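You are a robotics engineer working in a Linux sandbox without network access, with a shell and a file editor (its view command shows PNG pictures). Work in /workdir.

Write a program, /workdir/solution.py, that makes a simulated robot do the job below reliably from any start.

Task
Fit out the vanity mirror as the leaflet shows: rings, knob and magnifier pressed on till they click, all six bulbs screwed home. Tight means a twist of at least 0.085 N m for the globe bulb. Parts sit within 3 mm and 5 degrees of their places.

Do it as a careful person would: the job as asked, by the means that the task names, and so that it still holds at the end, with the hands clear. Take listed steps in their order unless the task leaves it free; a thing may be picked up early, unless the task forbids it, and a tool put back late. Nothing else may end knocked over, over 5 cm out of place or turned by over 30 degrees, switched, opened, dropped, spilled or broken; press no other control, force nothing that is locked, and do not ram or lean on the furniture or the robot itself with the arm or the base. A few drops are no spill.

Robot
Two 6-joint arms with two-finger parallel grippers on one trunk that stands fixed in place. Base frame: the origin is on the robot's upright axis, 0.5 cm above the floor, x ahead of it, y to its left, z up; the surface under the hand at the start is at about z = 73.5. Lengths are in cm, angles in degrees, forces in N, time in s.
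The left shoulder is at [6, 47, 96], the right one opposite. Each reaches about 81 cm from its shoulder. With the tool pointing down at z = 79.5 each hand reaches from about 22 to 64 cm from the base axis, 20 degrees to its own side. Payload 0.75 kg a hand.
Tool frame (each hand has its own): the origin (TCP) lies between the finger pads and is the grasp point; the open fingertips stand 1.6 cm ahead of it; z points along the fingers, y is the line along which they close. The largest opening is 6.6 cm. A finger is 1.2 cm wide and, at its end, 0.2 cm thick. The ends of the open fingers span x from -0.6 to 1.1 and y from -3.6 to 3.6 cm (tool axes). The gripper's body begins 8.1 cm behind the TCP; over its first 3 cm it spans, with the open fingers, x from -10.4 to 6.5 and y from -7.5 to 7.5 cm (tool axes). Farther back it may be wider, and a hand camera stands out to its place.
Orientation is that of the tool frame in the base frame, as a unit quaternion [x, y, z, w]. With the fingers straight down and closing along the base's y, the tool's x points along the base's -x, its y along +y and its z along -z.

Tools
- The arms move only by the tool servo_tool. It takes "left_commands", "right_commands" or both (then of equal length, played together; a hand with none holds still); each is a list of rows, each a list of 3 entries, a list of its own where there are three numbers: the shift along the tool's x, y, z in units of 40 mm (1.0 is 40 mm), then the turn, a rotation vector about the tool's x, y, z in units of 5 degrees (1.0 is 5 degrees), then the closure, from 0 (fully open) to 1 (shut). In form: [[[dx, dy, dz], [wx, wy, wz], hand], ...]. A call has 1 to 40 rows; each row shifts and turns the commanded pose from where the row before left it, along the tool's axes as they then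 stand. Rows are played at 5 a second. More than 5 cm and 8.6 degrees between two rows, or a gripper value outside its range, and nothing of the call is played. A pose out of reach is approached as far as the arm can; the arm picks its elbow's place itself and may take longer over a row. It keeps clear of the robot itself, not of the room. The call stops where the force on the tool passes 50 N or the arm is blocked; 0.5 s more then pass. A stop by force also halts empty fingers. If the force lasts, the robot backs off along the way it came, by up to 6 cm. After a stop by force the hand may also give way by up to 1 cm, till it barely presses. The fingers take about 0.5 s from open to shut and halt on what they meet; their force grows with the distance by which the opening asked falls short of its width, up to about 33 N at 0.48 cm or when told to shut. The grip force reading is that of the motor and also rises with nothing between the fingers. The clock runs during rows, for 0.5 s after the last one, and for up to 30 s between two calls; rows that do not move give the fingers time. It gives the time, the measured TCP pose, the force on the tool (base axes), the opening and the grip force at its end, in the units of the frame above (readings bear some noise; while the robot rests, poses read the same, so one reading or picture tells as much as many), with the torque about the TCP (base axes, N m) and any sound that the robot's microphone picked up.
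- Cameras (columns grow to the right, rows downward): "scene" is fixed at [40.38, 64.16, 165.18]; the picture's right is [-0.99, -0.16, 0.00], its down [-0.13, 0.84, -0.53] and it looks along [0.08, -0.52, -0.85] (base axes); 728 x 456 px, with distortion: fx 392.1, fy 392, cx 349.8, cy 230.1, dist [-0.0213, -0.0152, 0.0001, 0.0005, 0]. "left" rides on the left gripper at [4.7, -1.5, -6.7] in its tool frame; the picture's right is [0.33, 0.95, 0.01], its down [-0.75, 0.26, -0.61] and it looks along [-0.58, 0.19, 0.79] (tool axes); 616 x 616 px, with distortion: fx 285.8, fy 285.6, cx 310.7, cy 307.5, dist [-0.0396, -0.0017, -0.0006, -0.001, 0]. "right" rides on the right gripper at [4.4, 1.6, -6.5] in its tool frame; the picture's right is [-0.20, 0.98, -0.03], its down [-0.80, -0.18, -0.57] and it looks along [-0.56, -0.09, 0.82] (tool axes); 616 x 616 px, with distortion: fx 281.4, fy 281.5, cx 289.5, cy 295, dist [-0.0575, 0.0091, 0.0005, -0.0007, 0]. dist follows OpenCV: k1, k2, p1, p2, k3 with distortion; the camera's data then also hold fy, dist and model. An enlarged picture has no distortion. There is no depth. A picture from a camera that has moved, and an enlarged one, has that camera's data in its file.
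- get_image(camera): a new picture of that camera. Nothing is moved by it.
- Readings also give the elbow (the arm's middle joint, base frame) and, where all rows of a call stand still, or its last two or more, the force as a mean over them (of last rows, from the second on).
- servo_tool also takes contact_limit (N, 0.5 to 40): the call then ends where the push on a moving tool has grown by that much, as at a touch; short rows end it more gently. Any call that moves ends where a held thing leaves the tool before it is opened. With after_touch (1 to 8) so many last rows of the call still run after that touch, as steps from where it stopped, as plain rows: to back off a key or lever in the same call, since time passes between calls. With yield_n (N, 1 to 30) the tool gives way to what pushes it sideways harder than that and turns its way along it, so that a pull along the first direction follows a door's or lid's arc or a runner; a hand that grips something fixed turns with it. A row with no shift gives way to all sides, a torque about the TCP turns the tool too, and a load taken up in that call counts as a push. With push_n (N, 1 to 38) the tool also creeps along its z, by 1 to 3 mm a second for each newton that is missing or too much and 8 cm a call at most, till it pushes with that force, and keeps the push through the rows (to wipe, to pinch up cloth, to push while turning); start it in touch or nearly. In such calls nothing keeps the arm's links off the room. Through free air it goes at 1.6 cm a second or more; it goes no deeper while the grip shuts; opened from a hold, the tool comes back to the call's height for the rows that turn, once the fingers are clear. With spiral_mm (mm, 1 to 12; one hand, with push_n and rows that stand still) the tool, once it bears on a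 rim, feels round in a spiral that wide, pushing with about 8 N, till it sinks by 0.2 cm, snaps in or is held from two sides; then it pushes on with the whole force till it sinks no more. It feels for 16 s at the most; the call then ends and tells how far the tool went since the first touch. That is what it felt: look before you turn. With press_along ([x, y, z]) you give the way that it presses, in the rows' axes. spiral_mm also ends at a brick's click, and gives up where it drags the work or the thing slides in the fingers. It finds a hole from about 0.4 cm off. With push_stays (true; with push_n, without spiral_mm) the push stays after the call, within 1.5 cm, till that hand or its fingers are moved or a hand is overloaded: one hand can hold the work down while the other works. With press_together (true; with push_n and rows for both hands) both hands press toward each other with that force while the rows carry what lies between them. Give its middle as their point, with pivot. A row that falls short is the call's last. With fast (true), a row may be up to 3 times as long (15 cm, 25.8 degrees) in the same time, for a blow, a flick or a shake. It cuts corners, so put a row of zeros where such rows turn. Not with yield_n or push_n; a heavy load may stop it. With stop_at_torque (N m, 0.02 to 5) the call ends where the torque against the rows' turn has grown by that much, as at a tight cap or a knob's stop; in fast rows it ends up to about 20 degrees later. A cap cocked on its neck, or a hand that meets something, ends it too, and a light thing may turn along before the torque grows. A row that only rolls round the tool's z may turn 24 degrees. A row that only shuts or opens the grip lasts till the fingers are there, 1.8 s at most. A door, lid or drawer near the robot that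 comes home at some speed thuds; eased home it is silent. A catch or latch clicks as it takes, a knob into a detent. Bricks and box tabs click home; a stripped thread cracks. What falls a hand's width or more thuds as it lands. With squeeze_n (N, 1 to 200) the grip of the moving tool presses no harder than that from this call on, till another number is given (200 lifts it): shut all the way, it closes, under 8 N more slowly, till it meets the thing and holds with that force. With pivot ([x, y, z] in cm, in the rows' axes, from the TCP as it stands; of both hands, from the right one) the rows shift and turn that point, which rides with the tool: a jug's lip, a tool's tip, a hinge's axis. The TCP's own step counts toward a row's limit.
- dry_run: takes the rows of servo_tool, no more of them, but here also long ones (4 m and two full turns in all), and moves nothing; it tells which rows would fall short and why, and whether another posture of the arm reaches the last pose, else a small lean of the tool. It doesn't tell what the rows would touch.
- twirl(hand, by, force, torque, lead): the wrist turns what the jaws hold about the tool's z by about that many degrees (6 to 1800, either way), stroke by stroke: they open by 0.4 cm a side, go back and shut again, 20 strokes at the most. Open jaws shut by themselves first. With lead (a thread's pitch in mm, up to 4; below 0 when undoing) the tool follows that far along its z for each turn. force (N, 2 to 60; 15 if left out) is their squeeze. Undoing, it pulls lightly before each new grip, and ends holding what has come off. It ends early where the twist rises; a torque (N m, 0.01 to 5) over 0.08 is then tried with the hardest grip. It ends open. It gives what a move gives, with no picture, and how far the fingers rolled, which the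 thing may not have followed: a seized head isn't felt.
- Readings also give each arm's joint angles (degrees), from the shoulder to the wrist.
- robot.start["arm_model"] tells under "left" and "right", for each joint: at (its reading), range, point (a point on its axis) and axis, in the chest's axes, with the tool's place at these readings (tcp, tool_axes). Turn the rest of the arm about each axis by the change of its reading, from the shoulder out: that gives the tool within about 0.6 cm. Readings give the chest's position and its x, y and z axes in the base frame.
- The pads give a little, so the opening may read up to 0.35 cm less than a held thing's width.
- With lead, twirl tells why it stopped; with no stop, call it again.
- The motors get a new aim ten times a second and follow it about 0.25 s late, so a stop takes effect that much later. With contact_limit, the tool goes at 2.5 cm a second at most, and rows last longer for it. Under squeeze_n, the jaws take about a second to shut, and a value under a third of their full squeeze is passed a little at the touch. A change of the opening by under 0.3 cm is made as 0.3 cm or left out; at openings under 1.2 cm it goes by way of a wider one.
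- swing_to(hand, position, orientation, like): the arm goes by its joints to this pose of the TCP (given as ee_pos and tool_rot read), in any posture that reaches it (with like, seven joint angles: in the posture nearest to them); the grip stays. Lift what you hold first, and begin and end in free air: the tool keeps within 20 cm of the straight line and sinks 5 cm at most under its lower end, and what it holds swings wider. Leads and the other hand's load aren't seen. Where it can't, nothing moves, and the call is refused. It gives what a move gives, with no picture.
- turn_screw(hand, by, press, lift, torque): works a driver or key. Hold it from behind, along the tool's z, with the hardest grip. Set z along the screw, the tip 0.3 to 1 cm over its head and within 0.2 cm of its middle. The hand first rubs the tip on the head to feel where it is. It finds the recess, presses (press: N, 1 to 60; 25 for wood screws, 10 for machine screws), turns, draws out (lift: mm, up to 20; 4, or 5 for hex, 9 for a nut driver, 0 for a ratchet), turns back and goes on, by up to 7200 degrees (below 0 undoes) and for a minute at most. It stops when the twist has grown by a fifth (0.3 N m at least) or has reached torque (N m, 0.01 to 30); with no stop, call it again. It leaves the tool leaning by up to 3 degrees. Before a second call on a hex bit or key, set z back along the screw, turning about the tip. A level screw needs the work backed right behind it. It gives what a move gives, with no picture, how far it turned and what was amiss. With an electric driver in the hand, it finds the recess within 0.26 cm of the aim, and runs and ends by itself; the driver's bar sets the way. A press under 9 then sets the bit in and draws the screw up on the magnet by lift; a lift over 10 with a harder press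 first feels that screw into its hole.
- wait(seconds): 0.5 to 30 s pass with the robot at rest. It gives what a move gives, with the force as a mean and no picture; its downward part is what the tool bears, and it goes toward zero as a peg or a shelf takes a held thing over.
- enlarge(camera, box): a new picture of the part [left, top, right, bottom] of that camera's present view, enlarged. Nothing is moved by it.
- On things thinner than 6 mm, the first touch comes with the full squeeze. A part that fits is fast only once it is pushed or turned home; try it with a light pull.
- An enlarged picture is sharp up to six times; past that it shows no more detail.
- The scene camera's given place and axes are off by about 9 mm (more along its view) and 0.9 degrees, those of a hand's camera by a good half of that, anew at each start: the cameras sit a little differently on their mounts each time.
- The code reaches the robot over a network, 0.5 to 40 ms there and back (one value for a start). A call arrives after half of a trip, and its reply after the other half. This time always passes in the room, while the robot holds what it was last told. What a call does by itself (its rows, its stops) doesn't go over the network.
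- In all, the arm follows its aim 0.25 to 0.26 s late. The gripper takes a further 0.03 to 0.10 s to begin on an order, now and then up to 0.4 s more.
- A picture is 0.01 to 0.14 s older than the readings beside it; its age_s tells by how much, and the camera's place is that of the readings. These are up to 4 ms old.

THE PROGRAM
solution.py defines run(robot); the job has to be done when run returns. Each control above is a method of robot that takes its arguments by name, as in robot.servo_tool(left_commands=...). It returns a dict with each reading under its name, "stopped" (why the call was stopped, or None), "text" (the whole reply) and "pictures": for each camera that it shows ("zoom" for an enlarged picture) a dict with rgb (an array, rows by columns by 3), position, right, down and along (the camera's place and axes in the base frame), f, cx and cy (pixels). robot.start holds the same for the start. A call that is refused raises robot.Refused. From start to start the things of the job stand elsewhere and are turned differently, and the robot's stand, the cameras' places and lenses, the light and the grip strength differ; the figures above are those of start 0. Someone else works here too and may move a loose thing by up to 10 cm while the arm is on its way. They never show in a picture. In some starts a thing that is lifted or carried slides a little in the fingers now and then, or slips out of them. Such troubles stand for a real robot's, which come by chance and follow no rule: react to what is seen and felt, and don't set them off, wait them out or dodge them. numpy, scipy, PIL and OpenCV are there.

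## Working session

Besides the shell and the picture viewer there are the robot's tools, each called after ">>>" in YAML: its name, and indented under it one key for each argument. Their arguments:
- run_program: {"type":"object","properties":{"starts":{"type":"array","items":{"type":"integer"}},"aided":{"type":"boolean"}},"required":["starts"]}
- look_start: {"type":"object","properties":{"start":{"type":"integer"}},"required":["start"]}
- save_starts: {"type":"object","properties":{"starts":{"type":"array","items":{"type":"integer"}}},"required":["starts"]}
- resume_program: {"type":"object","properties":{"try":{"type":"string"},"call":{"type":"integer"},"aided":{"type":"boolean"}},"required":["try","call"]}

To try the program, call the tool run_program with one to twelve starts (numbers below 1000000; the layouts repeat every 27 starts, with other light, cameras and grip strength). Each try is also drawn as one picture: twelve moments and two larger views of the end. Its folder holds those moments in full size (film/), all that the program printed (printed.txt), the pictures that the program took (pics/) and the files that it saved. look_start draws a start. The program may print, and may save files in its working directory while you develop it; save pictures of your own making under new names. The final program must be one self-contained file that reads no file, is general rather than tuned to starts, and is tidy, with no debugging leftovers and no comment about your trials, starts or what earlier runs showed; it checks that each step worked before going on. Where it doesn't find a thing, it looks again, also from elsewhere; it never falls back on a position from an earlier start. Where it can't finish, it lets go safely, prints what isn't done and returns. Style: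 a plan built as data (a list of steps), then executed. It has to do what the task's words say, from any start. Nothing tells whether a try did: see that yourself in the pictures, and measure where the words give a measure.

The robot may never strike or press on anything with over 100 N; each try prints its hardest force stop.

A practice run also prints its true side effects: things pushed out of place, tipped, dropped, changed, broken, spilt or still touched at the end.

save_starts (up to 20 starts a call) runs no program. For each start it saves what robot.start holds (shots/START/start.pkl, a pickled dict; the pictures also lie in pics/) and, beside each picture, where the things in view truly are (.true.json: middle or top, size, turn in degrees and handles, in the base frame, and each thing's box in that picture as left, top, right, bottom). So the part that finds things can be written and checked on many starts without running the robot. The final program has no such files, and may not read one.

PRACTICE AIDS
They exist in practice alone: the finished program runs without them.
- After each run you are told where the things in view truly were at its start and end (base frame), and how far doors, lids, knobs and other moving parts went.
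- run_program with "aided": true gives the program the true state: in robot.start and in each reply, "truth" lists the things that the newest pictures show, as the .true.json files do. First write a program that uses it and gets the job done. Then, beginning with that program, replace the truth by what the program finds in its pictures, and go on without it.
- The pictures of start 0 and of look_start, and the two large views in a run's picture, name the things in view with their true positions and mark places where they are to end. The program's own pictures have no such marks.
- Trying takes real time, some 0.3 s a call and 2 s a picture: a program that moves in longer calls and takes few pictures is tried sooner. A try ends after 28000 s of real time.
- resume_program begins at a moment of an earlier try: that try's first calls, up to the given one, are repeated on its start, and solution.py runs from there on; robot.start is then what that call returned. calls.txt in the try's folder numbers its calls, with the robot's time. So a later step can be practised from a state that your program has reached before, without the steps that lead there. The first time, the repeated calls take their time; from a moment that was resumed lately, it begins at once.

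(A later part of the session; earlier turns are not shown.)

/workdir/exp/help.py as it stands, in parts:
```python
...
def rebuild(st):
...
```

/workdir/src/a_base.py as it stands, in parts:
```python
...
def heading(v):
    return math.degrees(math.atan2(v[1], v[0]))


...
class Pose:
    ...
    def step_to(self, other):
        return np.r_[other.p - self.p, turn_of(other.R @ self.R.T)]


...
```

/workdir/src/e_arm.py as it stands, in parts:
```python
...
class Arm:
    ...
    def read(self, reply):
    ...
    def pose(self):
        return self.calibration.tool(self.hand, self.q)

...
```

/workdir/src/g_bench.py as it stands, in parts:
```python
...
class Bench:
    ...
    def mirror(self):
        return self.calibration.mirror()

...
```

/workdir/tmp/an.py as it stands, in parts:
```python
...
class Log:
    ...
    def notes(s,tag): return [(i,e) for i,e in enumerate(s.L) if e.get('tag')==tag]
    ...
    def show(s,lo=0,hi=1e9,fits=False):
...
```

View /workdir/runs/070_start626/film.png

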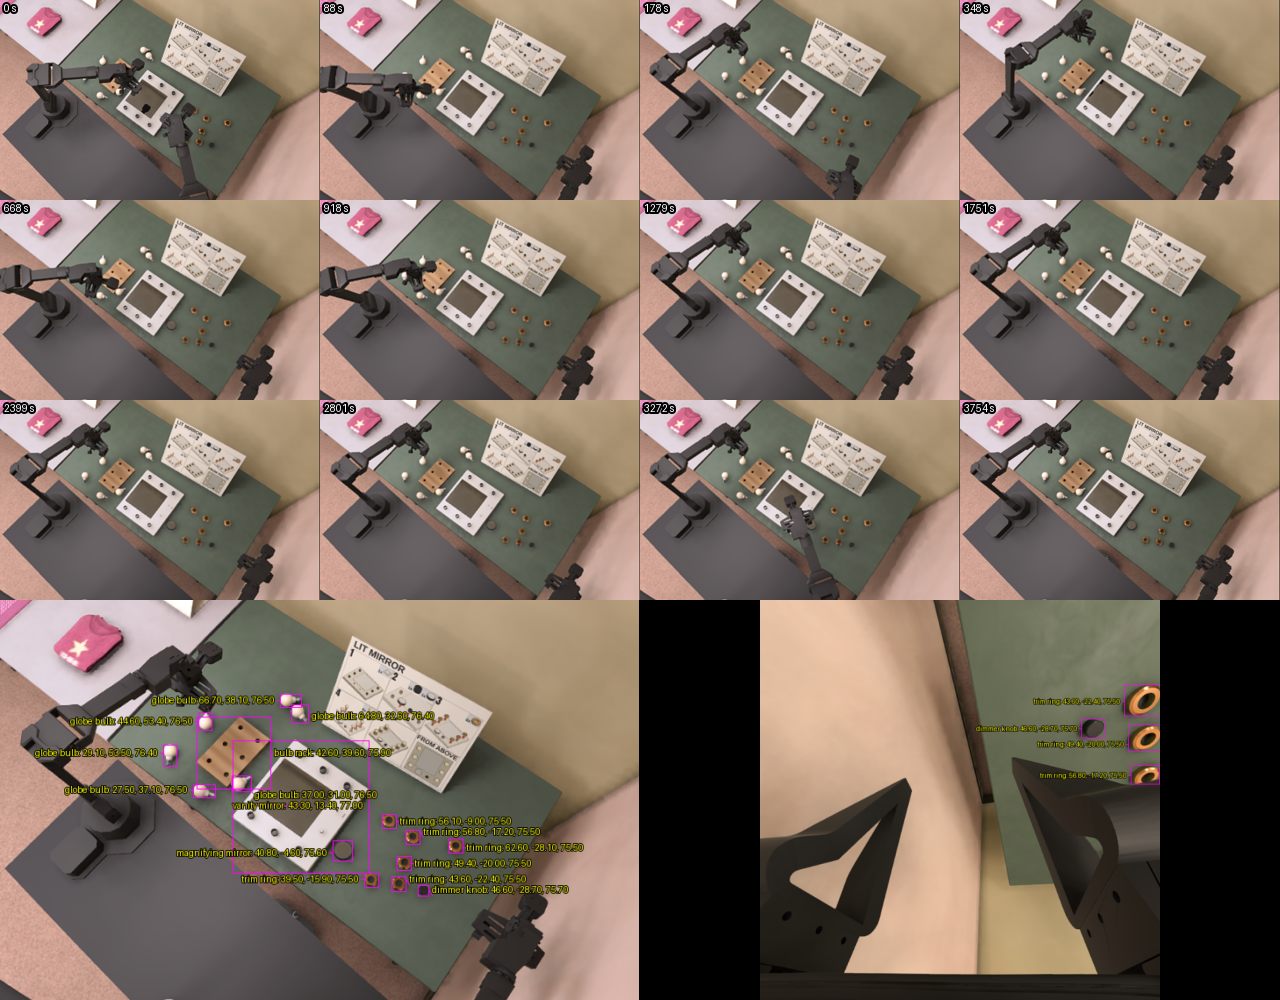

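```bash
cd /workdir && cat src/g_bench.py
```

```text
# ---------------------------------------------------------------- the bench

PLATFORM = np.transpose(combinations((-20.0, 19.5), (-62.0, 62.0), (83.5,)))
RACK_TOP = np.transpose(combinations((-6.3, 6.3), (-9.8, 9.8), (2.1,)))
# The leaflet's frame lies in the middle of its front foot; it leans back along x.
LEAFLET_LAYERS = [np.transpose(combinations((0.365 * (top - 2.0) - 0.8, 21.0), (-22.0, 22.0), (top,)))
                  for top in np.arange(2.0, 29.0, 2.0)]
SWEEP = [posture + WAIST * waist for posture, waists in
         ((TUCKED, (45, -10)), (FOLDED, (0, 30, 60)), (STRETCHED, (60, 45, 30, 15, 0))) for waist in waists]
OTHER_VIEWPOINTS = np.array([[0, 0, 0, 0, 0, 0], [7, -6, 8, 0, 0, 25], [-8, 4, -6, 0, -6, -25]])


@dataclass(eq=False)
class Part:
    kind: Kind
    pose: Pose

    def solids(self):
        if self.kind is not BULB:
            return [self.pose(self.kind.body)]
        return [self.pose.p + circle(radius, height, 24) for radius, height in ((2.0, 0.9), (1.75, 1.5), (1.3, 2.0))]

    def base(self, girth=1.0):
        return [self.pose(points * [girth, girth, 1.0]) for points in (NECK, THREAD) if self.kind is BULB]

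    def outside(self):
        return [self.pose(self.kind.body)] + self.base()


@dataclass(eq=False)
class Step:
    """One part to be fitted: `placed` once it is on its peg or socket, `askew` if it has to come off again,
    `done` once it is fast."""
    kind: Kind
    seat: np.ndarray
    placed: bool = False
    done: bool = False
    askew: bool = False


def cells_of(points, cell=CELL):
    return np.round((np.asarray(points)[..., :2] - CHART_CORNER) / cell).astype(np.int32)


def paint(chart, points, value, cell=CELL):
    """Fills the convex outline of these points in a chart."""
    cv2.fillConvexPoly(chart, cv2.convexHull(cells_of(points, cell)[:, ::-1].copy()), float(value))


def disc(radius):
    return cv2.getStructuringElement(cv2.MORPH_ELLIPSE, (2 * round(radius) + 1,) * 2)


class Terrain:
    """The height of everything on the table, widened by each of some margins."""

    FINE, MARGINS, PRICES = CELL / 2.0, (0.25, 0.75, 1.25, 2.0), (np.inf, 6.0, 2.0, 0.7)

    def __init__(self, table, solids):
        heights = np.full(2 * np.array(CHART_SIZE), table, np.float32)
        for points in sorted(solids, key=lambda points: points[:, 2].max()):
            paint(heights, points, points[:, 2].max(), self.FINE)
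        self.layers = np.dstack([cv2.dilate(heights, disc(margin / self.FINE)) for margin in self.MARGINS])

    def gaps(self, points):
        """How far each point is above each layer."""
        cells = np.clip(cells_of(points, self.FINE), 0, np.array(self.layers.shape[:2]) - 1)
        return points[..., 2:] - self.layers[cells[..., 0], cells[..., 1]]

    def cramp(self, tools, opening):
        """A price for how near the gripper comes to things at each tool pose; infinite if it would touch."""
        near = np.any(self.gaps(tools(finger_points(opening))) < 0.0, axis=-2)
        near |= np.any(self.gaps(tools(GRIPPER_BODY)) < self.MARGINS, axis=-2)
        return np.where(near, self.PRICES, 0.0).max(-1)

    def hazard(self, way):
        """A price for how near to things a body passes, given its points at each stage of its way."""
        return np.sum(np.maximum(1.5 - self.gaps(way).min(1), 0.0) @ [10.0, 3.0, 1.0, 0.5])


class Bench:
    """The two arms and what they have seen of the table."""

    def __init__(self, robot):
        self.calibration = Calibration()
        self.arms = [Arm(robot, hand, self.calibration) for hand in SIDE]
        self.plan, self.loose, self.missed, self.setbacks = [], [], [], 0
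        self.rack = self.leaflet = self.on_table = None

    @property
    def mirror(self):
        return self.calibration.mirror()

    @property
    def table(self):
        return self.mirror.p[2] - PLATE_HEIGHT

    @property
    def clicked(self):
        return any(arm.clicked for arm in self.arms)

    def mounted(self, plan=None):
        return [Part(step.kind, self.mirror @ upright(step.seat + Z * self.height_of(step)))
                for step in plan or self.plan if step.placed]

    @staticmethod
    def height_of(step):
        return SCREWED_HOME if step.kind is BULB and step.done else step.kind.resting

    def terrain(self, without=None, plan=None, headroom=0.2):
        """The terrain as it is, or with another plan. Of the part `without`, which is to be gripped, only the
        core of a bulb's base counts."""
        things = [self.mirror(SOCKET_BODY + socket) for socket in SOCKETS]
        things += [self.mirror(peg + circle(0.5, PEG_HEIGHT)) for peg in (THIN_PEG, THICK_PEG)]
        for part in self.loose + self.mounted(plan):
            things += part.base(0.6) if part is without else part.base() + part.solids()
        things += [self.rack(RACK_TOP)] if self.rack else []
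        things += [self.leaflet(layer) for layer in LEAFLET_LAYERS] if self.leaflet else []
        return Terrain(self.table, [PLATFORM, self.mirror(PLATE_TOP)] + [points + Z * headroom for points in things])

    def terrain_before(self, step):
        return self.terrain(plan=[other for other in self.plan if other is not step])

    def supports(self):
        """A chart of the heights on which a part can lie."""
        heights = np.full(CHART_SIZE, self.table)
        for points in ([self.rack(RACK_TOP)] if self.rack else []) + [self.mirror(PLATE_TOP)]:
            paint(heights, points, points[0, 2])
        return heights

    # ------------------------------------------------------------ following the mirror

    def mirror_contours(self, view, pose):
        contours = plate_contours(view, pose)
        placed = [step for step in self.plan if step.placed]
        for socket in SOCKETS:
            if not any(step.seat is socket for step in placed):
                contours += outline(view, pose, SOCKET_BODY + socket, BLUE)
        for step in placed:
            if step.kind is RING:
                contours += outline(view, pose, RING_BODY + step.seat, ANY_CHANGE, 0.6)
            elif step.kind is not BULB:
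                contours += outline(view, pose, step.kind.body + step.seat, BLUE)
        return contours

    def hide(self, view, held=None):
        """Places a view and marks in it what stands in front of the mirror."""
        view.place()
        for part in self.loose + self.mounted():
            if part.kind is BULB:
                view.cover(part.pose(GLOBE), 4)
                view.cover(part.pose(np.r_[NECK, THREAD]) if part in self.loose else part.pose(NECK))
        if held is not None:
            for points in held.outside():
                view.cover(points, 6)

    def follow_mirror(self, view, held=None):
        """Fits the mirror to a view, searching ever more widely, and learns from it. Tells whether it was found."""
        self.hide(view, held)
        expected, shape = self.mirror, self.mirror_contours
        doubt = self.calibration.expectation(view.arm.hand, view.q)
        deviation = math.sqrt(doubt[0, 0] + doubt[1, 1])
        loose = 9.0 * doubt + spread(1.0, 1.0, 0.0, 0.0, 0.0, 4.0)
        start = best_shift(view, shape, expected, [X, Y], np.clip(3.0 * deviation, 0.3, 2.5))
        fit = fit_pose(view, shape, expected, 9.0 * doubt, (8, 6, 4, 3, 2, 2), start)
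        if fit.support < 0.75:
            turned = [expected @ upright(np.zeros(3), yaw) for yaw in (0, -3, 3)]
            starts = [best_shift(view, shape, pose, [X, Y], 2.0, 3.0) for pose in turned]
            fits = [fit_pose(view, shape, expected, loose, (18, 14, 10, 8, 6, 4, 3, 2, 2), start) for start in starts]
            fit = max([fit] + fits, key=lambda other: other.support * (other.matches > 80) + 0.1 * (other is fit))
        if fit.support < 0.6:
            fit = search_mirror(view, shape, expected.p[2], loose)
            fit.support *= fit.matches > 220
        if fit.support < 0.6 or fit.matches < 25:
            return False
        miss = expected.step_to(fit.pose)
        self.calibration.loosen_mirror(2.0 * max(norm(miss[:2]) - 3.0 * deviation, 0.0),
                                       2.0 * max(abs(miss[5]) - 3.0 * math.sqrt(doubt[5, 5]), 0.0))
        self.calibration.learn(view.arm.hand, view.q, fit)
        view.place()
        return True

    def faces_mirror(self, view):
        return look_up(view, self.mirror(box_points((-13.0, 13.0), (-11.0, 11.0), (0.0, 0.0))), 55.0)[1].mean() > 0.5

    def blindness(self, arm, tools):
        """A price for how few of the mirror's corners and sockets the camera faces at each of these tool poses."""
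        cameras = tools @ arm.mount
        rays = (self.mirror(np.r_[PLATE_TOP, GLASS_CORNERS, SOCKETS]) - cameras.p[..., None, :]) @ cameras.R
        return 2.0 * ramp(np.sum(np.abs(rays[..., :2]).max(-1) < 0.9 * rays[..., 2], axis=-1), 8.0, 1.0)

    # ------------------------------------------------------------ looking over the table

    def sweep(self, arm):
        views = []
        for posture in SWEEP:
            arm.swing(posture + OTHER_VIEWPOINTS[max(self.setbacks - 1, 0) % len(OTHER_VIEWPOINTS)])
            views.append(arm.look())
        arm.swing(HOME)
        return views

    def get_to_know(self):
        """Finds the mirror, calibrates each arm on it and takes stock of the table."""
        views = []
        for arm in self.arms:
            arm.jump(HOME)
        for arm in self.arms:
            own = self.sweep(arm)
            if arm.find_mount(own) < 0.5:
                raise Trouble(f"the {arm.hand} camera does not show its fingers")
            for view in own:
                view.place()
            arm.palette = Palette(own)
            views += own
        self.find_mirror(views)
        for arm in self.arms:
            for back, height, lean, roll in ((14.0, 13.0, 0.0, 50.0), (14.0, 13.0, 0.0, -50.0), (8.0, 12.0, 30.0, 0.0)):
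                toward = outward(arm.hand, self.mirror.p)
                pose = leaning(upright(self.mirror.p, toward)([-back, 0.0, height]), toward, lean, roll)
                if np.isfinite(arm.strain(pose)):
                    arm.swing(arm.joints(pose))
                    self.follow_mirror(arm.look())
            arm.swing(HOME)
        self.take_stock(views)

    def find_mirror(self, views):
        height, fits = USUAL_TABLE + PLATE_HEIGHT, []
        for view in views:
            view.place()
            fits.append(search_mirror(view, self.mirror_contours, height, spread([1.5] * 3, [4.0] * 3)))
        merits = [fit.matches * (fit.support > 0.7) for fit in fits]
        if max(merits) < 180:
            raise Trouble("the mirror is nowhere to be seen")
        best = fits[np.argmax(merits)].pose
        self.calibration.place_mirror(upright([*best.p[:2], height], heading(best.R[:, 0])), [3.0, 3.0, 0.8, 6.0])
        for k in np.argsort(merits)[::-1]:
            if merits[k] >= 180:
                self.follow_mirror(views[k])

    def survey(self):
        """Looks over the whole table again, starting with both arms at home."""
        self.loose, views = [], [view for arm in self.arms for view in self.sweep(arm)]
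        self.calibration.loosen_mirror(0.3, 1.0)
        for view in views:
            if self.faces_mirror(view):
                self.follow_mirror(view)
        self.take_stock(views)

    def take_stock(self, views):
        """Finds the table's outline, the leaflet, the rack and the parts that are not yet fast."""
        self.loose = []
        for view in views:
            self.hide(view)
        for arm in self.arms:
            frame = self.mirror(np.concatenate([segment([x, -12.5, 0.0], [x, 12.5, 0.0], 20) for x in (-14.2, 14.2)]))
            arm.palette.learn_white(colours_at([view for view in views if view.arm is arm], frame))
        self.rack, green = self.find_rack(views), chart_of(views, self.table, greenish) > 0.3
        patches = cv2.morphologyEx(np.uint8(green), cv2.MORPH_OPEN, disc(2))
        _, labels, stats, _ = cv2.connectedComponentsWithStats(patches)
        large = 1 + np.flatnonzero(stats[1:, cv2.CC_STAT_AREA] > 600)
        self.on_table = np.zeros(CHART_SIZE, np.uint8)
        paint(self.on_table, np.r_[CHART[np.isin(labels, large)], self.mirror(PLATE_TOP)[:, :2]], 1)
        self.leaflet = self.find_leaflet(views)
        for step in self.plan:
            step.placed = step.done or self.sits_on_seat(step, views)
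            if step.placed and step.askew:
                step.placed = False
                self.loose.append(Part(step.kind, self.mirror @ upright(step.seat + 0.5 * Z)))
                self.missed.append(self.loose[-1])
        searched = cv2.dilate(self.on_table, disc(2))
        seats = [self.mirror(socket + circle(2.0, 0.0)) for socket in SOCKETS]
        for points in seats + [part.solids()[0] for part in self.mounted()]:
            paint(searched, points, 0)
        for view in views:
            self.hide(view)
            if self.leaflet:
                view.cover(self.leaflet(np.r_[LEAFLET_LAYERS[0] * [1, 1, 0] + X, LEAFLET_LAYERS[-1][:2]]))
        self.find_parts(views, searched > 0)

    def find_rack(self, views):
        place, match = best_place(chart_of(views, self.table + 2.1, golden), RACK_PATCHES, range(0, 180, 2), self.table)
        return place if match > 0.5 else None

    def find_leaflet(self, views):
        for view in views:
            view.cover(self.mirror(np.r_[PLATE_TOP, PLATE_TOP - Z * PLATE_HEIGHT]), 5)
        chart = -chart_of(views, self.table, greenish) * cv2.erode(self.on_table, disc(3))
        place, match = best_place(chart, LEAFLET_PATCHES, range(-40, 41, 2), self.table)
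        return place if match > 0.3 else None

    def sits_on_seat(self, step, views):
        for view in views:
            view.place()
        kind, marks = step.kind, []
        pose = self.mirror @ upright(step.seat + Z * (kind.resting - 0.4 * (kind is BULB)))
        shape = globe_contours if kind is BULB else kind.contours
        for view in nearest_views(views, pose.p)[:3]:
            if kind is RING:
                tones = view.arm.palette.tones(look_up(view, pose(circle(1.75, 1.1)))[0])
                marks.append(0.8 * np.mean(golden(*tones) + 1.0 - whitish(*tones)))
            else:
                start = best_shift(view, shape, pose, [Z, np.zeros(3)], 0.5, 1.0)
                marks.append(fit_pose(view, shape, start, spread([0.15] * 3, [0.1] * 3), (3, 2, 2)).support)
        return np.mean(marks) > (0.5 if step.placed else 0.62) if marks else step.placed

    def misses_at(self, kind, position):
        return sum(part.kind is kind and norm(part.pose.p - position) < 1.5 for part in self.missed)

    def find_parts(self, views, searched):
        """Takes the likeliest place of any kind of part that is still wanted, again and again. The more
        setbacks there were, the fainter a sign will do, but not where a close look has twice shown nothing."""
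        leniency = 1.0 - 0.1 * max(self.setbacks - 2, 0)
        wanted = {kind: count - sum(part.kind is kind for part in self.loose + self.mounted()) for kind, count in PARTS}
        supports = self.supports()
        evidence = {kind: evidence_of(kind, views, supports, searched) * np.where(supports > self.table, 0.8, 1.0)
                    for kind in wanted if wanted[kind]}
        while any(wanted.values()):
            kind = max((kind for kind in wanted if wanted[kind]), key=lambda kind: evidence[kind].max())
            cell = np.unravel_index(evidence[kind].argmax(), CHART_SIZE)
            if evidence[kind][cell] < 0.35 * leniency:
                break
            pose = upright(np.r_[CHART[cell], supports[cell] + kind.lying])
            clearness = evidence[kind][cell] * distinctness(kind, nearest_views(views, pose.p), pose)
            if clearness < kind.distinctness * leniency ** 2 or self.misses_at(kind, pose.p) > 1:
                evidence[kind][np.linalg.norm(chart_points(supports + kind.lying) - pose.p, axis=-1) < 1.7] = 0.0
                continue
            self.loose.append(Part(kind, self.lie_of_bulb(views, pose.p) if kind is BULB else pose))
            wanted[kind] -= 1
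            for other, chart in evidence.items():
                paint(chart, pose(circle(0.85 * (kind.radius + other.radius), 0.0)), 0.0)

    def support_under(self, points):
        cells = np.clip(cells_of(points), 0, np.array(CHART_SIZE) - 1)
        return self.supports()[cells[..., 0], cells[..., 1]]

    def lie_of_bulb(self, views, position, before=None):
        """The pose of a bulb whose globe is about here, by where the nearest views show its base."""
        views = nearest_views(views, position)
        if before is None:
            position = globe_centre(views, globe_centre(views, position))
        floor = self.support_under(position)
        if self.table < floor < self.mirror.p[2] and position[2] - floor > 2.55:
            return upright(position)
        poses = bulb_at(position, *combinations(range(0, 360, 8), (30.0, 54.0, LYING_TILT, 102.0)))
        threads = poses(THREAD[::6])
        scores = -0.1 * ramp(np.abs((threads[..., 2] - self.support_under(threads)).min(1) - 0.3), 0.5, 1.2)
        if before is not None:
            scores += 0.25 * (poses.R[:, :, 2] @ before.R[:, 2] > 0.97)
        for view in views:
            centre = fit_pose(view, globe_contours, upright(position), spread([0.3] * 3, [0.1] * 3), (5, 3, 2)).pose.p
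            scores += base_scores(view, poses.shifted(centre - position)) / len(views)
        return poses[scores.argmax()]
```

```bash
cd /workdir && cat > tmp/x1.py <<'EOF'
NOSHOW=1
exec(open('/workdir/tmp/an.py').read())
G=Log('070_start626')
L=[e for e in G.L if e['call']=='start' or e['n']<420]
pickle.dump(L,open(G.dir+'/log.pkl','wb'))
G.L=L
G.show(0,130)
for i,e in G.notes('<take_stock')[:3]:
    B=rebuild(e['state']); print(e['n'],'mirror',B.mirror.p,heading(B.mirror.R[:,0]),'rack',B.rack and (B.rack.p,heading(B.rack.R[:,0])),'leaflet',B.leaflet and (B.leaflet.p,heading(B.leaflet.R[:,0])))
    print([(p.kind.name,p.pose.p) for p in B.loose])
    print(B.calibration.state)
    for a in B.arms: print(a.hand,a.given_mount.step_to(a.mount),a.palette.table,a.palette.white)
print([ (t['name'],t['centre'],t.get('foot_top_z')) for t in G.L[0]['r']['truth']][:2])
for i,e in G.notes('<fit_pose'):
    if e['n']<60: print(e['n'],round(e['result'][2],2),e['result'][3],e['result'][1][2],round(heading(e['result'][1][1][:,0])))
EOF
python tmp/x1.py | cut -c1-400 | head -150
```

```text
44  mirror True 0.98 494 [ 0.22 -0.91  0.5   0.17]
44  mirror True 0.27 131 [105.02 -23.03  18.77 207.02]
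44  mirror False 0.31 140 [0. 0. 0. 0.]
44  mirror False 0.08 28 [0. 0. 0. 0.]
44  mirror True 0.35 142 [-107.39   27.86   -0.13  153.95]
44  mirror True 0.97 330 [-1.67 -2.22 -0.15 -0.33]
44  mirror True 0.41 134 [ 2.48  1.12 -0.28  0.4 ]
44  mirror True 0.98 246 [-1.79 -1.31 -0.04  0.04]
46  mirror True 0.27 108 [ 5.41 -4.19  0.35  0.42]
48  mirror True 0.97 326 [-0.37 -0.06  0.4   0.22]
50  mirror True 0.93 441 [ 1.35 -2.92 -0.15 -1.36]
52 == knob [  4. -10.] t 78
52 !draw_near no knob lies where it can be taken
52   recover
98  mirror False 0.18 102 [0. 0. 0. 0.]
98  mirror False 0.17 92 [0. 0. 0. 0.]
98  mirror False 0.05 23 [0. 0. 0. 0.]
98  mirror False 0.41 158 [0. 0. 0. 0.]
98  mirror False 0.10 36 [0. 0. 0. 0.]
98  mirror False 0.16 45 [0. 0. 0. 0.]
98  mirror False 0.00 0 [0. 0. 0. 0.]
98  mirror False 0.29 129 [0. 0. 0. 0.]
98 == knob [  4. -10.] t 133
98 !draw_near no knob lies where it can be taken
98   recover
52 mirror [45.81  7.67 95.88] 2.3193545834486198 rack None leaflet None
[]
[  2.62  -3.4  -26.44   1.48  26.96   2.44   1.22  -0.8   -0.01  -0.88  -0.26  -0.09   0.18   0.22   1.11  -0.1   -0.02   0.07   3.31  -0.13   0.21  -0.01  -0.6  -23.25  22.23  24.72 -44.28  14.68
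  -0.23   0.4    0.     0.41  -0.02   0.29   0.42  -1.16  -0.91   0.58  -0.     0.    -8.13   0.51  -0.62  -0.01  45.81   7.67  95.88 362.32]
left [-0.34 -0.37  0.38 -0.04  0.14  0.2 ] [ 97.94 108.02  84.22] [ 95.95 104.23  81.5 ]
right [ 0.59  0.44 -1.12 -0.14 -0.1   0.18] [89.92 97.33 75.59] [93.17 97.62 77.45]
98 mirror [45.81  7.67 95.88] 2.3193545834486198 rack None leaflet None
[]
[  2.62  -3.4  -26.44   1.48  26.96   2.44   1.22  -0.8   -0.01  -0.88  -0.26  -0.09   0.18   0.22   1.11  -0.1   -0.02   0.07   3.31  -0.13   0.21  -0.01  -0.6  -23.25  22.23  24.72 -44.28  14.68
  -0.23   0.4    0.     0.41  -0.02   0.29   0.42  -1.16  -0.91   0.58  -0.     0.    -8.13   0.51  -0.62  -0.01  45.81   7.67  95.88 362.32]
left [-0.34 -0.37  0.38 -0.04  0.14  0.2 ] [ 97.94 108.02  84.22] [ 94.58 103.62  80.96]
right [ 0.59  0.44 -1.12 -0.14 -0.1   0.18] [89.92 97.33 75.59] [ 99.66 103.57  82.72]
144 mirror [45.81  7.67 95.88] 2.3193545834486198 rack (array([40.5 , 38.  , 93.28]), 90.0) leaflet None
[]
[  2.62  -3.4  -26.44   1.48  26.96   2.44   1.22  -0.8   -0.01  -0.88  -0.26  -0.09   0.18   0.22   1.11  -0.1   -0.02   0.07   3.31  -0.13   0.21  -0.01  -0.6  -23.25  22.23  24.72 -44.28  14.68
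  -0.23   0.4    0.     0.41  -0.02   0.29   0.42  -1.16  -0.91   0.58  -0.     0.    -8.13   0.51  -0.62  -0.01  45.81   7.67  95.88 362.32]
left [-0.34 -0.37  0.38 -0.04  0.14  0.2 ] [ 97.94 108.02  84.22] [ 93.47 100.75  78.8 ]
right [ 0.59  0.44 -1.12 -0.14 -0.1   0.18] [89.92 97.33 75.59] [109.8  112.82  92.47]
[('vanity mirror', [43.3, 13.4, 77.0], [74.9, 79.1]), ('trim ring', [56.1, -9.0, 75.5], [74.9, 76.2])]
23 1.0 68 [ 0.33  0.38 -0.39] 0
44 1.0 68 [-0.58 -0.44  1.13] 0
44 0.97 493 [42.56 13.33 76.89] 2
44 0.32 136 [41.81 16.05 78.4 ] 93
44 0.52 240 [42.12 14.32 77.52] -179
44 0.34 155 [40.2  15.27 78.85] -82
44 0.31 179 [94.42 50.47 71.27] -92
44 0.27 179 [94.58 56.54 71.22] 7
44 0.22 47 [97.95 54.5  75.99] 89
44 0.28 177 [94.72 53.04 71.13] -180
44 0.29 181 [95.14 42.6  71.01] -90
44 0.27 177 [95.18 42.7  71.  ] 0
44 0.29 179 [94.93 41.78 71.12] 90
44 0.27 177 [95.16 42.62 71.01] -180
44 0.97 331 [42.33 13.8  76.58] 2
44 0.43 104 [41.92 13.36 79.45] 86
44 0.76 204 [42.31 14.76 76.57] -178
44 0.46 161 [40.56 13.15 80.07] -89
44 0.96 353 [43.5  13.37 77.31] 2
44 0.33 147 [42.02 14.88 79.35] 95
44 0.45 176 [44.36 13.45 76.19] -178
44 0.4 137 [42.55 12.87 77.31] -79
44 0.98 288 [44.46 13.94 77.94] 2
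44 0.59 142 [45.67 15.75 79.11] 92
44 0.43 133 [44.09 14.19 78.83] -179
44 0.31 91 [42.94 14.26 79.79] -88
44 0.99 388 [43.75 14.42 77.54] 2
44 0.34 161 [46.38 16.23 75.46] 92
44 0.55 236 [43.75 14.41 77.55] -178
44 0.31 154 [45.57 16.21 75.45] -88
44 0.98 246 [42.94 14.68 77.15] 2
44 0.2 73 [45.07 14.82 72.26] 96
44 0.44 112 [43.02 15.65 76.03] -179
44 0.23 85 [44.2  14.68 72.51] -81
44 0.14 64 [89.6  27.41 74.98] 50
44 0.13 56 [84.61 27.76 79.08] 136
44 0.12 58 [89.33 26.4  75.63] -138
44 0.14 62 [88.92 26.14 75.95] -47
44 0.0 0 [102.6   59.48  77.85] -90
44 0.27 177 [97.07 56.2  69.14] 4
44 0.07 45 [101.18  59.15  75.92] 90
44 0.29 176 [96.16 59.52 69.94] -180
44 0.11 64 [ 20.34 -57.91  77.82] 49
44 0.05 31 [ 22.92 -57.62  74.23] 159
44 0.01 9 [ 24.07 -60.17  74.58] -115
44 0.04 21 [ 22.77 -57.84  76.45] -24
44 0.75 402 [ 59.61 -65.27  86.58] 174
44 0.27 130 [ 63.22 -67.08  78.26] -97
44 0.19 92 [ 63.61 -64.75  78.15] -10
44 0.2 128 [ 61.04 -66.75  76.64] 83
44 0.14 64 [ 77.07 -65.58  76.62] 170
44 0.15 66 [ 76.85 -66.84  74.92] -100
44 0.03 33 [ 76.93 -66.62  76.7 ] -7
44 0.15 66 [ 75.5  -66.35  72.69] 81
44 0.01 6 [ 37.09 -52.2   76.7 ] 13
44 0.08 40 [ 37.08 -52.83  76.6 ] 93
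44 0.08 41 [ 42.27 -50.44  77.39] -178
44 0.07 35 [ 36.23 -52.67  76.89] -86
44 0.41 190 [51.87 21.82 74.98] -88
44 0.6 289 [45.4  15.63 78.36] 4
44 0.53 272 [50.22 20.6  75.78] 91
44 0.39 205 [46.59 18.2  77.4 ] -178
44 0.26 96 [42.02 17.34 75.91] 89
44 0.6 190 [43.14 15.99 77.45] -178
44 0.33 172 [41.2  16.74 76.96] -87
44 1.0 373 [42.87 14.77 78.16] 3
44 0.26 137 [87.5  11.51 73.25] 98
44 0.42 242 [88.94 11.3  74.93] -173
44 0.33 166 [87.47 11.36 74.55] -91
44 0.32 150 [82.81  7.67 78.24] -13
44 0.45 162 [84.77  2.6  75.62] 100
44 0.39 162 [85.02 -0.16 77.46] -173
44 0.26 157 [91.01  3.28 72.61] -84
44 0.33 134 [86.76  0.39 75.42] 4
44 0.06 64 [ 58.42 -58.46  75.27] 180
44 0.06 64 [ 58.45 -59.77  75.76] -90
44 0.06 65 [ 58.43 -58.37  75.42] 0
44 0.06 64 [ 58.45 -59.76  75.76] 90
44 0.04 44 [ 73.85 -64.47  77.06] -179
44 0.16 54 [ 73.81 -63.32  74.96] -103
44 0.04 27 [ 74.45 -64.34  77.52] 6
44 0.12 43 [ 71.78 -63.55  74.57] 81
44 0.98 494 [42.56 13.33 76.89] 2
44 0.0 0 [42.78 12.41 77.1 ] 2
44 0.0 0 [42.78 12.41 77.1 ] 2
44 0.0 0 [42.78 12.41 77.1 ] 2
44 0.0 0 [42.78 12.41 77.1 ] 2
44 0.76 405 [ 58.39 -65.16  87.3 ] 174
44 0.21 134 [ 59.86 -66.75  80.83] -97
44 0.23 120 [ 56.43 -63.48  80.54] -7
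44 0.27 131 [ 58.43 -66.49  78.85] 83
44 0.27 137 [148.35 -11.56  94.93] -149
44 0.24 133 [146.44 -10.34  95.17] -146
44 0.24 136 [146.38 -10.39  95.2 ] -145
44 0.24 137 [146.35 -10.09  95.29] -145
44 0.43 201 [42.11 19.44 97.  ] 92
44 0.3 142 [42.44 17.48 95.59] -179
44 0.4 187 [42.26 19.43 96.96] -88
44 0.31 140 [41.99 17.89 96.37] 0
44 0.0 0 [147.79 -10.61  95.87] -151
44 0.0 0 [147.79 -10.61  95.87] -151
44 0.0 0 [147.79 -10.61  95.87] -151
44 0.0 0 [147.79 -10.61  95.87] -151
44 0.09 45 [59.28 33.94 96.82] -123
44 0.09 34 [63.32 37.5  94.68] -21
44 0.17 81 [57.86 30.54 96.79] 60
```

```bash
cd /workdir && cat src/d_calibration.py; cat src/b_vision.py
```

```text
# ---------------------------------------------------------------- calibration

class Calibration:
    """A Kalman filter over the mirror's place and over what each arm's readings miss: the joints' zero
    points, their sag, and how the tool and the shoulder sit."""

    ARM_SPREAD = [2.0] * 6 + [0.3] * 4 + [0.1] * 3 + [0.4] * 3 + [0.4] * 3 + [0.3] * 3
    SLOTS = {"left": slice(0, 22), "right": slice(22, 44), "mirror": slice(44, 48)}
    VIEW_NOISE = spread([0.025] * 3, [0.07] * 3)

    def __init__(self):
        self.state = np.zeros(48)
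        self.covariance = spread(self.ARM_SPREAD, self.ARM_SPREAD, np.ones(4))

    def joint_errors(self, hand, q, state):
        values = state[self.SLOTS[hand]]
        angles = np.radians([q[..., 1] + ELBOW_OFFSET, q[..., 1] + q[..., 2] - 90.0, q[..., 3], q[..., 4]])
        (sin_lift, sin_pitch, sin_roll, sin_bend), (_, cos_pitch, cos_roll, cos_bend) = np.sin(angles), np.cos(angles)
        elbow_load = cos_pitch + 0.4 * (cos_pitch * cos_bend - sin_pitch * sin_bend * cos_roll)
        loads = [0.6 * (sin_lift + elbow_load), elbow_load, cos_pitch * sin_roll * sin_bend,
                 cos_pitch * cos_bend * cos_roll - sin_pitch * sin_bend]
        return values[:6] + (np.stack(loads, -1) * values[6:10]) @ np.eye(6)[1:5]

    def mountings(self, hand, state):
        """How the tool sits on the wrist, and the arm on the trunk."""
        values = state[self.SLOTS[hand]]
        root, tilt = shoulder(hand), turn(values[19:22])
        return Pose(turn(values[13:16]), values[10:13]), Pose(tilt, root + values[16:19] - tilt @ root)

    def tool(self, hand, q, state=None):
        """Where the tool truly is at these joint readings."""
        state = self.state if state is None else state
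        tool, base = self.mountings(hand, state)
        return base @ forward(hand, q + self.joint_errors(hand, q, state)) @ tool

    def joints(self, hand, pose):
        """The joint readings at which the tool truly has this pose; NaN if out of reach."""
        tool, base = self.mountings(hand, self.state)
        q = inverse(hand, base.inverse() @ pose @ tool.inverse())
        return q - self.joint_errors(hand, q, self.state)

    def mirror(self, state=None):
        values = (self.state if state is None else state)[self.SLOTS["mirror"]]
        return upright(values[:3], values[3])

    def place_mirror(self, pose, deviations):
        slots = self.SLOTS["mirror"]
        self.state[slots] = np.r_[pose.p, heading(pose.R[:, 0])]
        self.covariance[slots, :] = self.covariance[:, slots] = 0.0
        self.covariance[slots, slots] = spread(deviations)

    def loosen_mirror(self, shift, yaw):
        slots = self.SLOTS["mirror"]
        self.covariance[slots, slots] += spread(shift, shift, 0.0, yaw)

    def slopes(self, hand, q):
        """How the mirror, as seen from the tool, moves with each value of the state."""
        tool, mirror = self.tool(hand, q), self.mirror()
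        return np.array([mirror.step_to(tool @ self.tool(hand, q, nudged).inverse() @ self.mirror(nudged))
                         for nudged in self.state + 1e-3 * np.eye(48)]).T * 1e3

    def expectation(self, hand, q):
        """The covariance of the mirror's pose in a picture taken at these readings."""
        slopes = self.slopes(hand, q)
        return slopes @ self.covariance @ slopes.T + self.view_noise(hand, q)

    def view_noise(self, hand, q):
        lever = np.eye(6)
        lever[:3, 3:] = np.radians(np.cross(np.eye(3), self.mirror().p - self.tool(hand, q).p)).T
        return lever @ self.VIEW_NOISE @ lever.T

    def learn(self, hand, q, fit):
        """Takes in a fit of the mirror to a picture whose camera was placed by the present state."""
        seen = self.tool(hand, q).inverse() @ fit.pose
        noise, before = 4.0 * fit.covariance + self.view_noise(hand, q), self.state.copy()
        for _ in range(2):
            slopes = self.slopes(hand, q)
            miss = self.mirror().step_to(self.tool(hand, q) @ seen) + slopes @ (self.state - before)
            gain = np.linalg.solve(slopes @ self.covariance @ slopes.T + noise, slopes @ self.covariance).T
            self.state = before + gain @ miss
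        self.covariance = self.covariance - gain @ slopes @ self.covariance
        self.covariance = 0.5 * (self.covariance + self.covariance.T)


# ---------------------------------------------------------------- pictures and edge fitting

GREY = np.array([0.33, 0.34, 0.33])
RED, GREEN, BLUE = np.eye(3)
ANY_CHANGE = np.zeros(3)


class View:
    """A picture with its lens and the pose of its camera."""

    def __init__(self, picture, pose=None):
        self.pose = pose
        self.image = cv2.GaussianBlur(np.asarray(picture["rgb"], np.float32), (0, 0), 0.7)
        self.size = np.array(self.image.shape[1::-1])
        self.focal = np.array([picture["f"], picture.get("fy", picture["f"])], float)
        self.centre = np.array([picture["cx"], picture["cy"]], float)
        self.dist = np.array(picture.get("dist", np.zeros(5)), float)
        self.covered = np.zeros(self.image.shape[:2], np.uint8)

    def depth(self, points):
        return (np.asarray(points) - self.pose.p) @ self.pose.R[:, 2]

    def project(self, points):
        local = (np.asarray(points, float) - self.pose.p) @ self.pose.R
        xy = local[..., :2] / np.maximum(local[..., 2:], 1e-2)
        x, y = xy[..., 0], xy[..., 1]
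        r2 = np.minimum(x * x + y * y, 3.5)
        k1, k2, p1, p2, k3 = self.dist
        radial = 1.0 + r2 * (k1 + r2 * (k2 + r2 * k3))
        cx, cy = np.clip(x, -2.0, 2.0), np.clip(y, -2.0, 2.0)
        bent = np.stack([x * radial + 2 * p1 * cx * cy + p2 * (r2 + 2 * cx * cx),
                         y * radial + 2 * p2 * cx * cy + p1 * (r2 + 2 * cy * cy)], -1)
        return np.clip(bent * self.focal + self.centre, -2e4, 2e4)

    def pixels_per_cm(self, point):
        return self.focal[0] / max(self.depth(point), 1.0)

    def sample(self, uv, image=None):
        uv = np.asarray(uv, np.float32)
        image = self.image if image is None else image
        count = uv.size // 2
        grid = np.zeros((count // 1000 + 1, 1000, 2), np.float32)
        grid.reshape(-1, 2)[:count] = uv.reshape(-1, 2)
        values = cv2.remap(image, grid, None, cv2.INTER_LINEAR, borderMode=cv2.BORDER_REPLICATE)
        return values.reshape(-1, *image.shape[2:])[:count].reshape(uv.shape[:-1] + image.shape[2:])

    def shows(self, uv):
        """Which pixels lie in the picture and are not marked as covered."""
        inside = np.all((uv > 4.0) & (uv < self.size - 5.0), axis=-1)
        return inside & (self.sample(uv, self.covered) == 0)

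    def cover(self, points, margin=3):
        """Marks the convex body around these points as hiding what lies behind it."""
        points = np.asarray(points)
        points = points[self.depth(points) > 0.3]
        if len(points) >= 3:
            hull = cv2.convexHull(np.round(self.project(points)).astype(np.int32))
            cv2.fillConvexPoly(self.covered, hull, 255)
            cv2.polylines(self.covered, [hull], True, 255, 2 * margin + 1)


@dataclass
class Contour:
    """Points of a body's edge with their normals in the picture. Along the normal the mix of colours
    `channel` rises; with ANY_CHANGE the colour only has to differ."""
    points: np.ndarray
    normals: np.ndarray
    channel: np.ndarray
    weight: float = 1.0

    def only(self, chosen):
        return Contour(self.points[chosen], self.normals[chosen], self.channel, self.weight)


def circle(radius, height, count=48):
    angles = np.linspace(0.0, 2.0 * np.pi, count, endpoint=False)
    return np.c_[radius * np.cos(angles), radius * np.sin(angles), np.full(count, height)]


def lathe(*profile, count=48):
    return np.concatenate([circle(radius, height, count) for radius, height in profile])


def segment(start, end, count):
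    return np.asarray(start) + np.linspace(0.0, 1.0, count)[:, None] * (np.asarray(end) - start)


def outline(view, pose, points, channel, weight=1.0):
    """The contour around the convex hull of these points, as the view sees it."""
    world = pose(points)
    uv = view.project(world)
    if view.depth(world).min() < 1.0 or np.any(uv.max(0) < 0) or np.any(uv.min(0) > view.size):
        return []
    hull = cv2.convexHull(uv.astype(np.float32), returnPoints=False)[:, 0]
    after = np.roll(hull, -1)
    sides = uv[after] - uv[hull]
    lengths = np.linalg.norm(sides, axis=1) + 1e-9
    ends = np.cumsum(lengths)
    count = int(np.clip(ends[-1] / 4.0, 16, 72))
    along = (np.arange(count) + 0.5) * ends[-1] / count
    k = np.searchsorted(ends, along)
    share = ((ends[k] - along) / lengths[k])[:, None]
    chosen = points[hull[k]] * share + points[after[k]] * (1.0 - share)
    normals = np.c_[sides[k, 1], -sides[k, 0]] / lengths[k, None]
    normals *= np.sign(np.sum(normals * (uv[hull[k]] - uv.mean(0))))
    return [Contour(chosen, normals, channel, weight)]


def curve(view, pose, points, outward, channel, weight=1.0):
    """The contour along a row of points, its normals on the side of `outward`."""
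    world = pose(points)
    uv = view.project(world)
    tangent = np.gradient(uv, axis=0)
    normals = np.c_[tangent[:, 1], -tangent[:, 0]]
    normals /= np.linalg.norm(normals, axis=1, keepdims=True) + 1e-9
    beside = view.project(pose(points + 0.05 * np.asarray(outward))) - uv
    normals *= np.sign(np.sum(normals * beside, axis=1))[:, None]
    ahead = view.depth(world) > 1.0
    return [Contour(points[ahead], normals[ahead], channel, weight)]


def rim(view, pose, radius, height, channel, weight=1.0, facing=-1.0):
    """The contour of a circle about the body's axis; only where it is turned to the eye by over `facing`."""
    points = circle(radius, height, 40)
    points = np.r_[points[-1:], points, points[:1]]
    eye = unit(flat(pose.inverse()(view.pose.p)))
    whole = curve(view, pose, points, points * [1, 1, 0], channel, weight)
    return [c.only(c.points @ eye >= facing * radius) for c in whole]


def gather(view, pose, contours):
    """Joins contours into arrays, leaving out the points that the view does not show."""
    contours = contours or [Contour(np.zeros((0, 3)), np.zeros((0, 2)), GREY)]
    counts = [len(c.points) for c in contours]
    columns = [np.concatenate([c.points for c in contours]), np.concatenate([c.normals for c in contours])]
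    columns += [np.repeat([getattr(c, name) for c in contours], counts, axis=0) for name in ("channel", "weight")]
    shown = view.shows(view.project(pose(columns[0])))
    return [column[shown] for column in columns]


def rise_of(steps, channel):
    """How much each step of colour counts as the edge that its channel asks for."""
    return np.where(channel.any(-1), np.sum(steps * channel, -1), 0.58 * np.linalg.norm(steps, axis=-1))


def find_edges(view, uv, normals, channel, reach):
    """For each point, how far along its normal the best edge lies, and whether there is one."""
    offsets = np.arange(-reach - 1.0, reach + 1.01, 0.5)
    colours = view.sample(uv[:, None] + offsets[:, None] * normals[:, None])
    rise = rise_of(colours[:, 2:] - colours[:, :-2], channel[:, None])
    offsets = offsets[1:-1]
    peak = (rise[:, 1:-1] >= rise[:, :-2]) & (rise[:, 1:-1] >= rise[:, 2:])
    merit = np.sqrt(np.maximum(rise[:, 1:-1], 0.0)) * peak * np.exp(-0.5 * (offsets[1:-1] / reach) ** 2)
    k, rows = merit.argmax(1) + 1, np.arange(len(uv))
    before, top, after = rise[rows, k - 1], rise[rows, k], rise[rows, k + 1]
    fine = np.clip((before - after) / np.minimum(before - 2.0 * top + after, -1e-6), -1.0, 1.0)
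    return offsets[k] + 0.25 * fine, (top > 2.5) & peak[rows, k - 1]


def contrast(view, shape, pose, shifts, gap=2.0):
    """How well the shape's contours match the picture, for each of many small shifts of its pose."""
    points, normals, channel, weight = gather(view, pose, shape(view, pose))
    if len(points) < 8:
        return np.zeros(len(shifts))
    keep = np.linspace(0, len(points) - 1, min(len(points), 160)).astype(int)
    uv = view.project(pose(points[keep])[None] + shifts[:, None])
    step = view.sample(uv + gap * normals[keep]) - view.sample(uv - gap * normals[keep])
    rise = rise_of(step, channel[keep]) * np.where(channel[keep].any(-1), 1.0, 0.5)
    return (np.tanh(rise / 25.0) * view.shows(uv)) @ weight[keep] / weight[keep].sum()


def best_shift(view, shape, pose, axes, span, gap=2.0, depths=(0.0,)):
    """The pose, shifted along two axes by up to `span` and along the view by one of `depths`, where the
    contours match best."""
    scale = view.pixels_per_cm(pose.p)
    marks = np.linspace(-span, span, 2 * int(np.clip(span * scale / gap, 1, 16)) + 1)
    shifts = np.stack(np.meshgrid(marks, marks), -1).reshape(-1, 2) @ np.asarray(axes)
    shifts = np.concatenate([shifts + depth * unit(pose.p - view.pose.p) for depth in depths])
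    gap = max(gap, (marks[1] - marks[0]) * scale)
    return pose.shifted(shifts[contrast(view, shape, pose, shifts, gap).argmax()])


@dataclass
class Fit:
    pose: Pose
    covariance: np.ndarray
    support: float
    matches: int


def fit_pose(view, shape, prior, covariance, reaches=(6, 4, 3, 2), start=None):
    """The pose near `prior` at which the contours of shape(view, pose) lie on the picture's edges."""
    stiffness = np.linalg.inv(covariance)
    step = np.zeros(6) if start is None else prior.step_to(start)
    for reach in reaches:
        pose = prior.nudged(step)
        points, normals, channel, weight = gather(view, pose, shape(view, pose))
        if len(points) < 8:
            return Fit(prior, covariance, 0.0, 0)
        uv = view.project(pose(points))
        offsets, found = find_edges(view, uv, normals, channel, reach)
        edges = uv + offsets[:, None] * normals

        def misses(trial):
            return np.sum((view.project(prior.nudged(trial)(points)) - edges) * normals, axis=1)

        slopes = np.array([misses(step + 1e-3 * e) - misses(step) for e in np.eye(6)]).T * 1e3
        for scale in (0.5 * reach, 0.35 * reach, 0.25 * reach):
            miss = misses(step)
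            trust = found * weight / 0.8 ** 2 / (1.0 + (miss / scale) ** 2) ** 2
            information = slopes.T @ (slopes * trust[:, None]) + stiffness
            step = step - np.linalg.solve(information, slopes.T @ (trust * miss) + stiffness @ step)
    on_edge = found & (np.abs(misses(step)) < 0.5 * reaches[-1])
    support = float(on_edge @ weight / weight.sum())
    return Fit(prior.nudged(step), np.linalg.inv(information), support, int(on_edge.sum()))


def spread(*deviations):
    return np.diag(np.square(np.concatenate([np.atleast_1d(d) for d in deviations]).astype(float)))
```

```bash
cd /workdir && cat src/f_search.py | sed -n 1,140p; cat tmp/off.py
```

```text
# ---------------------------------------------------------------- searching the table

CELL, CHART_CORNER, CHART_SIZE = 0.5, np.array([10.0, -75.0]), (190, 300)
CHART = CHART_CORNER + CELL * np.stack(np.indices(CHART_SIZE), -1)
USUAL_TABLE = 74.0
ON_THE_PLATFORM = np.transpose(combinations(range(10, 17), (*range(-30, -15), *range(15, 30)), (82.5,)))

# Rectangles (left, near, right, far, weight) in a thing's own frame; each is laid over those before it.
MIRROR_PATCHES = [(-18.0, -16.5, 18.0, 16.5, -1.0), (-15.0, -13.5, 15.0, 13.5, 1.0), (-8.3, -6.4, 8.3, 12.2, -0.3)]
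RACK_PATCHES = [(-8.0, -11.5, 8.0, 11.5, -1.0), (-6.2, -9.7, 6.2, 9.7, 1.0)]
LEAFLET_PATCHES = [(-4.0, -24.0, 7.0, 24.0, -1.0), (0.0, -21.0, 7.0, 21.0, 1.0)]


def chart_points(height):
    return np.dstack([CHART, np.broadcast_to(height, CHART_SIZE)])


def look_up(view, points, farthest=75.0):
    """The colours at these points, and whether the view shows them from near enough."""
    uv = view.project(points)
    near = (view.depth(points) > 1.0) & (np.linalg.norm(points - view.pose.p, axis=-1) < farthest)
    return view.sample(uv), view.shows(uv) & near


def colours_at(views, points):
    sights = [look_up(view, points, 55.0) for view in views]
    return np.concatenate([colours[shown] for colours, shown in sights])


def unclipped(colours, neutral):
    """These colours with their overexposed channels raised till they are as light, for this neutral colour, as
    the lightest channel."""
    return np.where(colours > 247.0, neutral * np.max(colours / neutral, axis=-1, keepdims=True), colours)


class Palette:
    """How one camera shows the green table, the robot's grey platform and the mirror's white frame."""

    def __init__(self, views):
        colours = colours_at(views, chart_points(USUAL_TABLE))
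        colours = colours[colours[:, 1] > 40.0]
        greenness = colours[:, 1] / (colours[:, 0] + 1.0)
        self.table = np.median(colours[greenness > np.percentile(greenness, 70)], axis=0)
        self.grey = np.median(colours_at(views, ON_THE_PLATFORM), axis=0) * [1.015, 1.0, 0.98]
        self.white = self.table * [2.2, 1.8, 2.0]

    def learn_white(self, colours):
        if len(colours) > 10:
            self.white = unclipped(np.median(colours, axis=0), self.grey)

    def tones(self, colours):
        """How green these colours are, the table being 1, and how much yellower and lighter than white."""
        red, green, blue = np.moveaxis(np.log((unclipped(colours, self.white) + 8.0) / (self.white + 8.0)), -1, 0)
        table = np.log((self.table + 8.0) / (self.white + 8.0))
        return (green - red) / max(table[1] - table[0], 0.08), red - blue, green


def greenish(green, yellow, light):
    return ramp(green, 0.35, 0.65) * ramp(light, -1.7, -1.4)


def whitish(green, yellow, light):
    return ramp(green, 0.65, 0.4) * ramp(yellow, 0.45, 0.3) * ramp(light, -0.5, -0.25)


def golden(green, yellow, light):
    return ramp(green, 0.0, -0.4) * ramp(yellow, 0.15, 0.3)


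def gleaming(green, yellow, light):
    return np.maximum(golden(green, yellow, light), ramp(green, 0.65, 0.4) * ramp(light, -0.3, -0.1))


def black(green, yellow, light):
    return ramp(green, 0.9, 0.6) * ramp(yellow, 0.45, 0.3) * ramp(light, -0.55, -0.85)


def dusky(green, yellow, light):
    sheen = ramp(green, 0.5, 0.25) * ramp(yellow, 0.25, 0.12) * ramp(light, -0.1, -0.35)
    return np.maximum(black(green, yellow, light), sheen)


def shaded(green, yellow, light):
    return ramp(light, -0.25, -0.5)


def glassy(green, yellow, light):
    return ramp(green, 0.65, 0.4) * ramp(yellow, 0.5, 0.35)


def chart_of(views, height, likeness):
    """A plan of the level at this height: 1 where the views show the likeness, -1 where they don't."""
    total, count = np.zeros(CHART_SIZE), np.zeros(CHART_SIZE)
    for view in views:
        colours, shown = look_up(view, chart_points(height))
        total += shown * (2.0 * likeness(*view.arm.palette.tones(colours)) - 1.0)
        count += shown
    return total / np.maximum(count, 1.0)


def best_place(chart, patches, yaws, height):
    """The upright pose at which the patches match the chart best, and how well, up to 1."""
    half = int(np.linalg.norm(np.abs(patches[0][:4]).reshape(2, 2).max(0)) / CELL) + 2
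    offsets = CELL * (np.stack(np.indices((2 * half + 1,) * 2), -1) - half)
    best = (None, -1.0)
    for yaw in yaws:
        local, kernel = offsets @ turn(Z * yaw)[:2, :2], np.zeros(offsets.shape[:2])
        for *corners, weight in patches:
            kernel[np.all((local >= corners[:2]) & (local <= corners[2:]), axis=-1)] = weight
        match = cv2.filter2D(chart, -1, kernel / np.abs(kernel).sum(), borderType=cv2.BORDER_CONSTANT)
        if match.max() > best[1]:
            best = (upright([*CHART.reshape(-1, 2)[match.argmax()], height], yaw), match.max())
    return best


def search_mirror(view, shape, height, covariance):
    """The best fit of the mirror anywhere in the view."""
    place, _ = best_place(chart_of([view], height, whitish), MIRROR_PATCHES, range(0, 360, 6), height)
    starts = [place @ upright(np.zeros(3), yaw) for yaw in (0.0, 90.0, 180.0, 270.0)]
    fits = [fit_pose(view, shape, start, covariance, (24, 18, 14, 10, 8, 6, 4, 3, 2, 2)) for start in starts]
    return max(fits, key=lambda fit: fit.support)


# ---------------------------------------------------------------- kinds of parts

RAYS = circle(1.0, 0.0, 12)


def disc_probes(kind, places, eye):
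    """For an upright round part at each place: pairs of points just inside and just outside its outline,
    and a point on its near wall."""
    beyond = (places - eye)[:, :2] @ RAYS[:, :2].T > 0.0
    return (places[:, None] + (kind.radius - 0.45) * RAYS + Z * kind.height,
            places[:, None] + (kind.radius + 0.6) * RAYS + Z * kind.height * beyond[..., None],
            places + kind.radius * units((eye - places) * [1, 1, 0]) + Z * kind.height / 2.0)


def ring_probes(kind, places, eye):
exec(open('/workdir/tmp/lib.py').read())
NAMES={'trim ring':RING,'dimmer knob':KNOB,'magnifying mirror':MAGNIFIER,'globe bulb':BULB}
class Replay:
    """plays a log back: pictures by order, readings from the last move before each picture"""
    class Refused(Exception): pass
    def __init__(s,run):
        s.L=[e for e in pickle.load(open(f'/workdir/runs/{run}/log.pkl','rb')) if e['call']!='note']; s.start=s.L[0]['r']; s.i=1; s.T=[]
        for e in s.L[:60]:
            for t in e['r'].get('truth') or []:
                if not any(t['name']==u['name'] and norm(np.subtract(t['centre'],u['centre']))<.5 for u in s.T): s.T.append(t)
    def nextpic(s):
        return next(k for k in range(s.i,len(s.L)) if s.L[k]['call'] in('get_image','enlarge'))
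    def move(s,**kw):
        try: k=s.nextpic()
        except StopIteration: k=len(s.L)
        return next(e['r'] for e in s.L[k-1::-1] if 'left_ee_pos' in e['r'])
    servo_tool=swing_to=move
    def get_image(s,**kw):
        k=s.nextpic(); s.i=k+1; return unpack(s.L[k]['r'])
    enlarge=get_image
def unpack(r): return {**r,'pictures':{n:{**v,'rgb':cv2.imdecode(v['rgb'],1) if v['rgb'].ndim<3 else v['rgb']} for n,v in r['pictures'].items()}}
def bulbpose(t):
    R=turn(Z*(t['yaw']-90))@turn(Y*t['tilt']); return Pose(R,np.array(t['centre'])+1.25*R[:,2])
def truepose(t):
    k=NAMES[t['name']]; return bulbpose(t) if k is BULB else upright(np.array(t['centre'])-Z*k.height/2)
```

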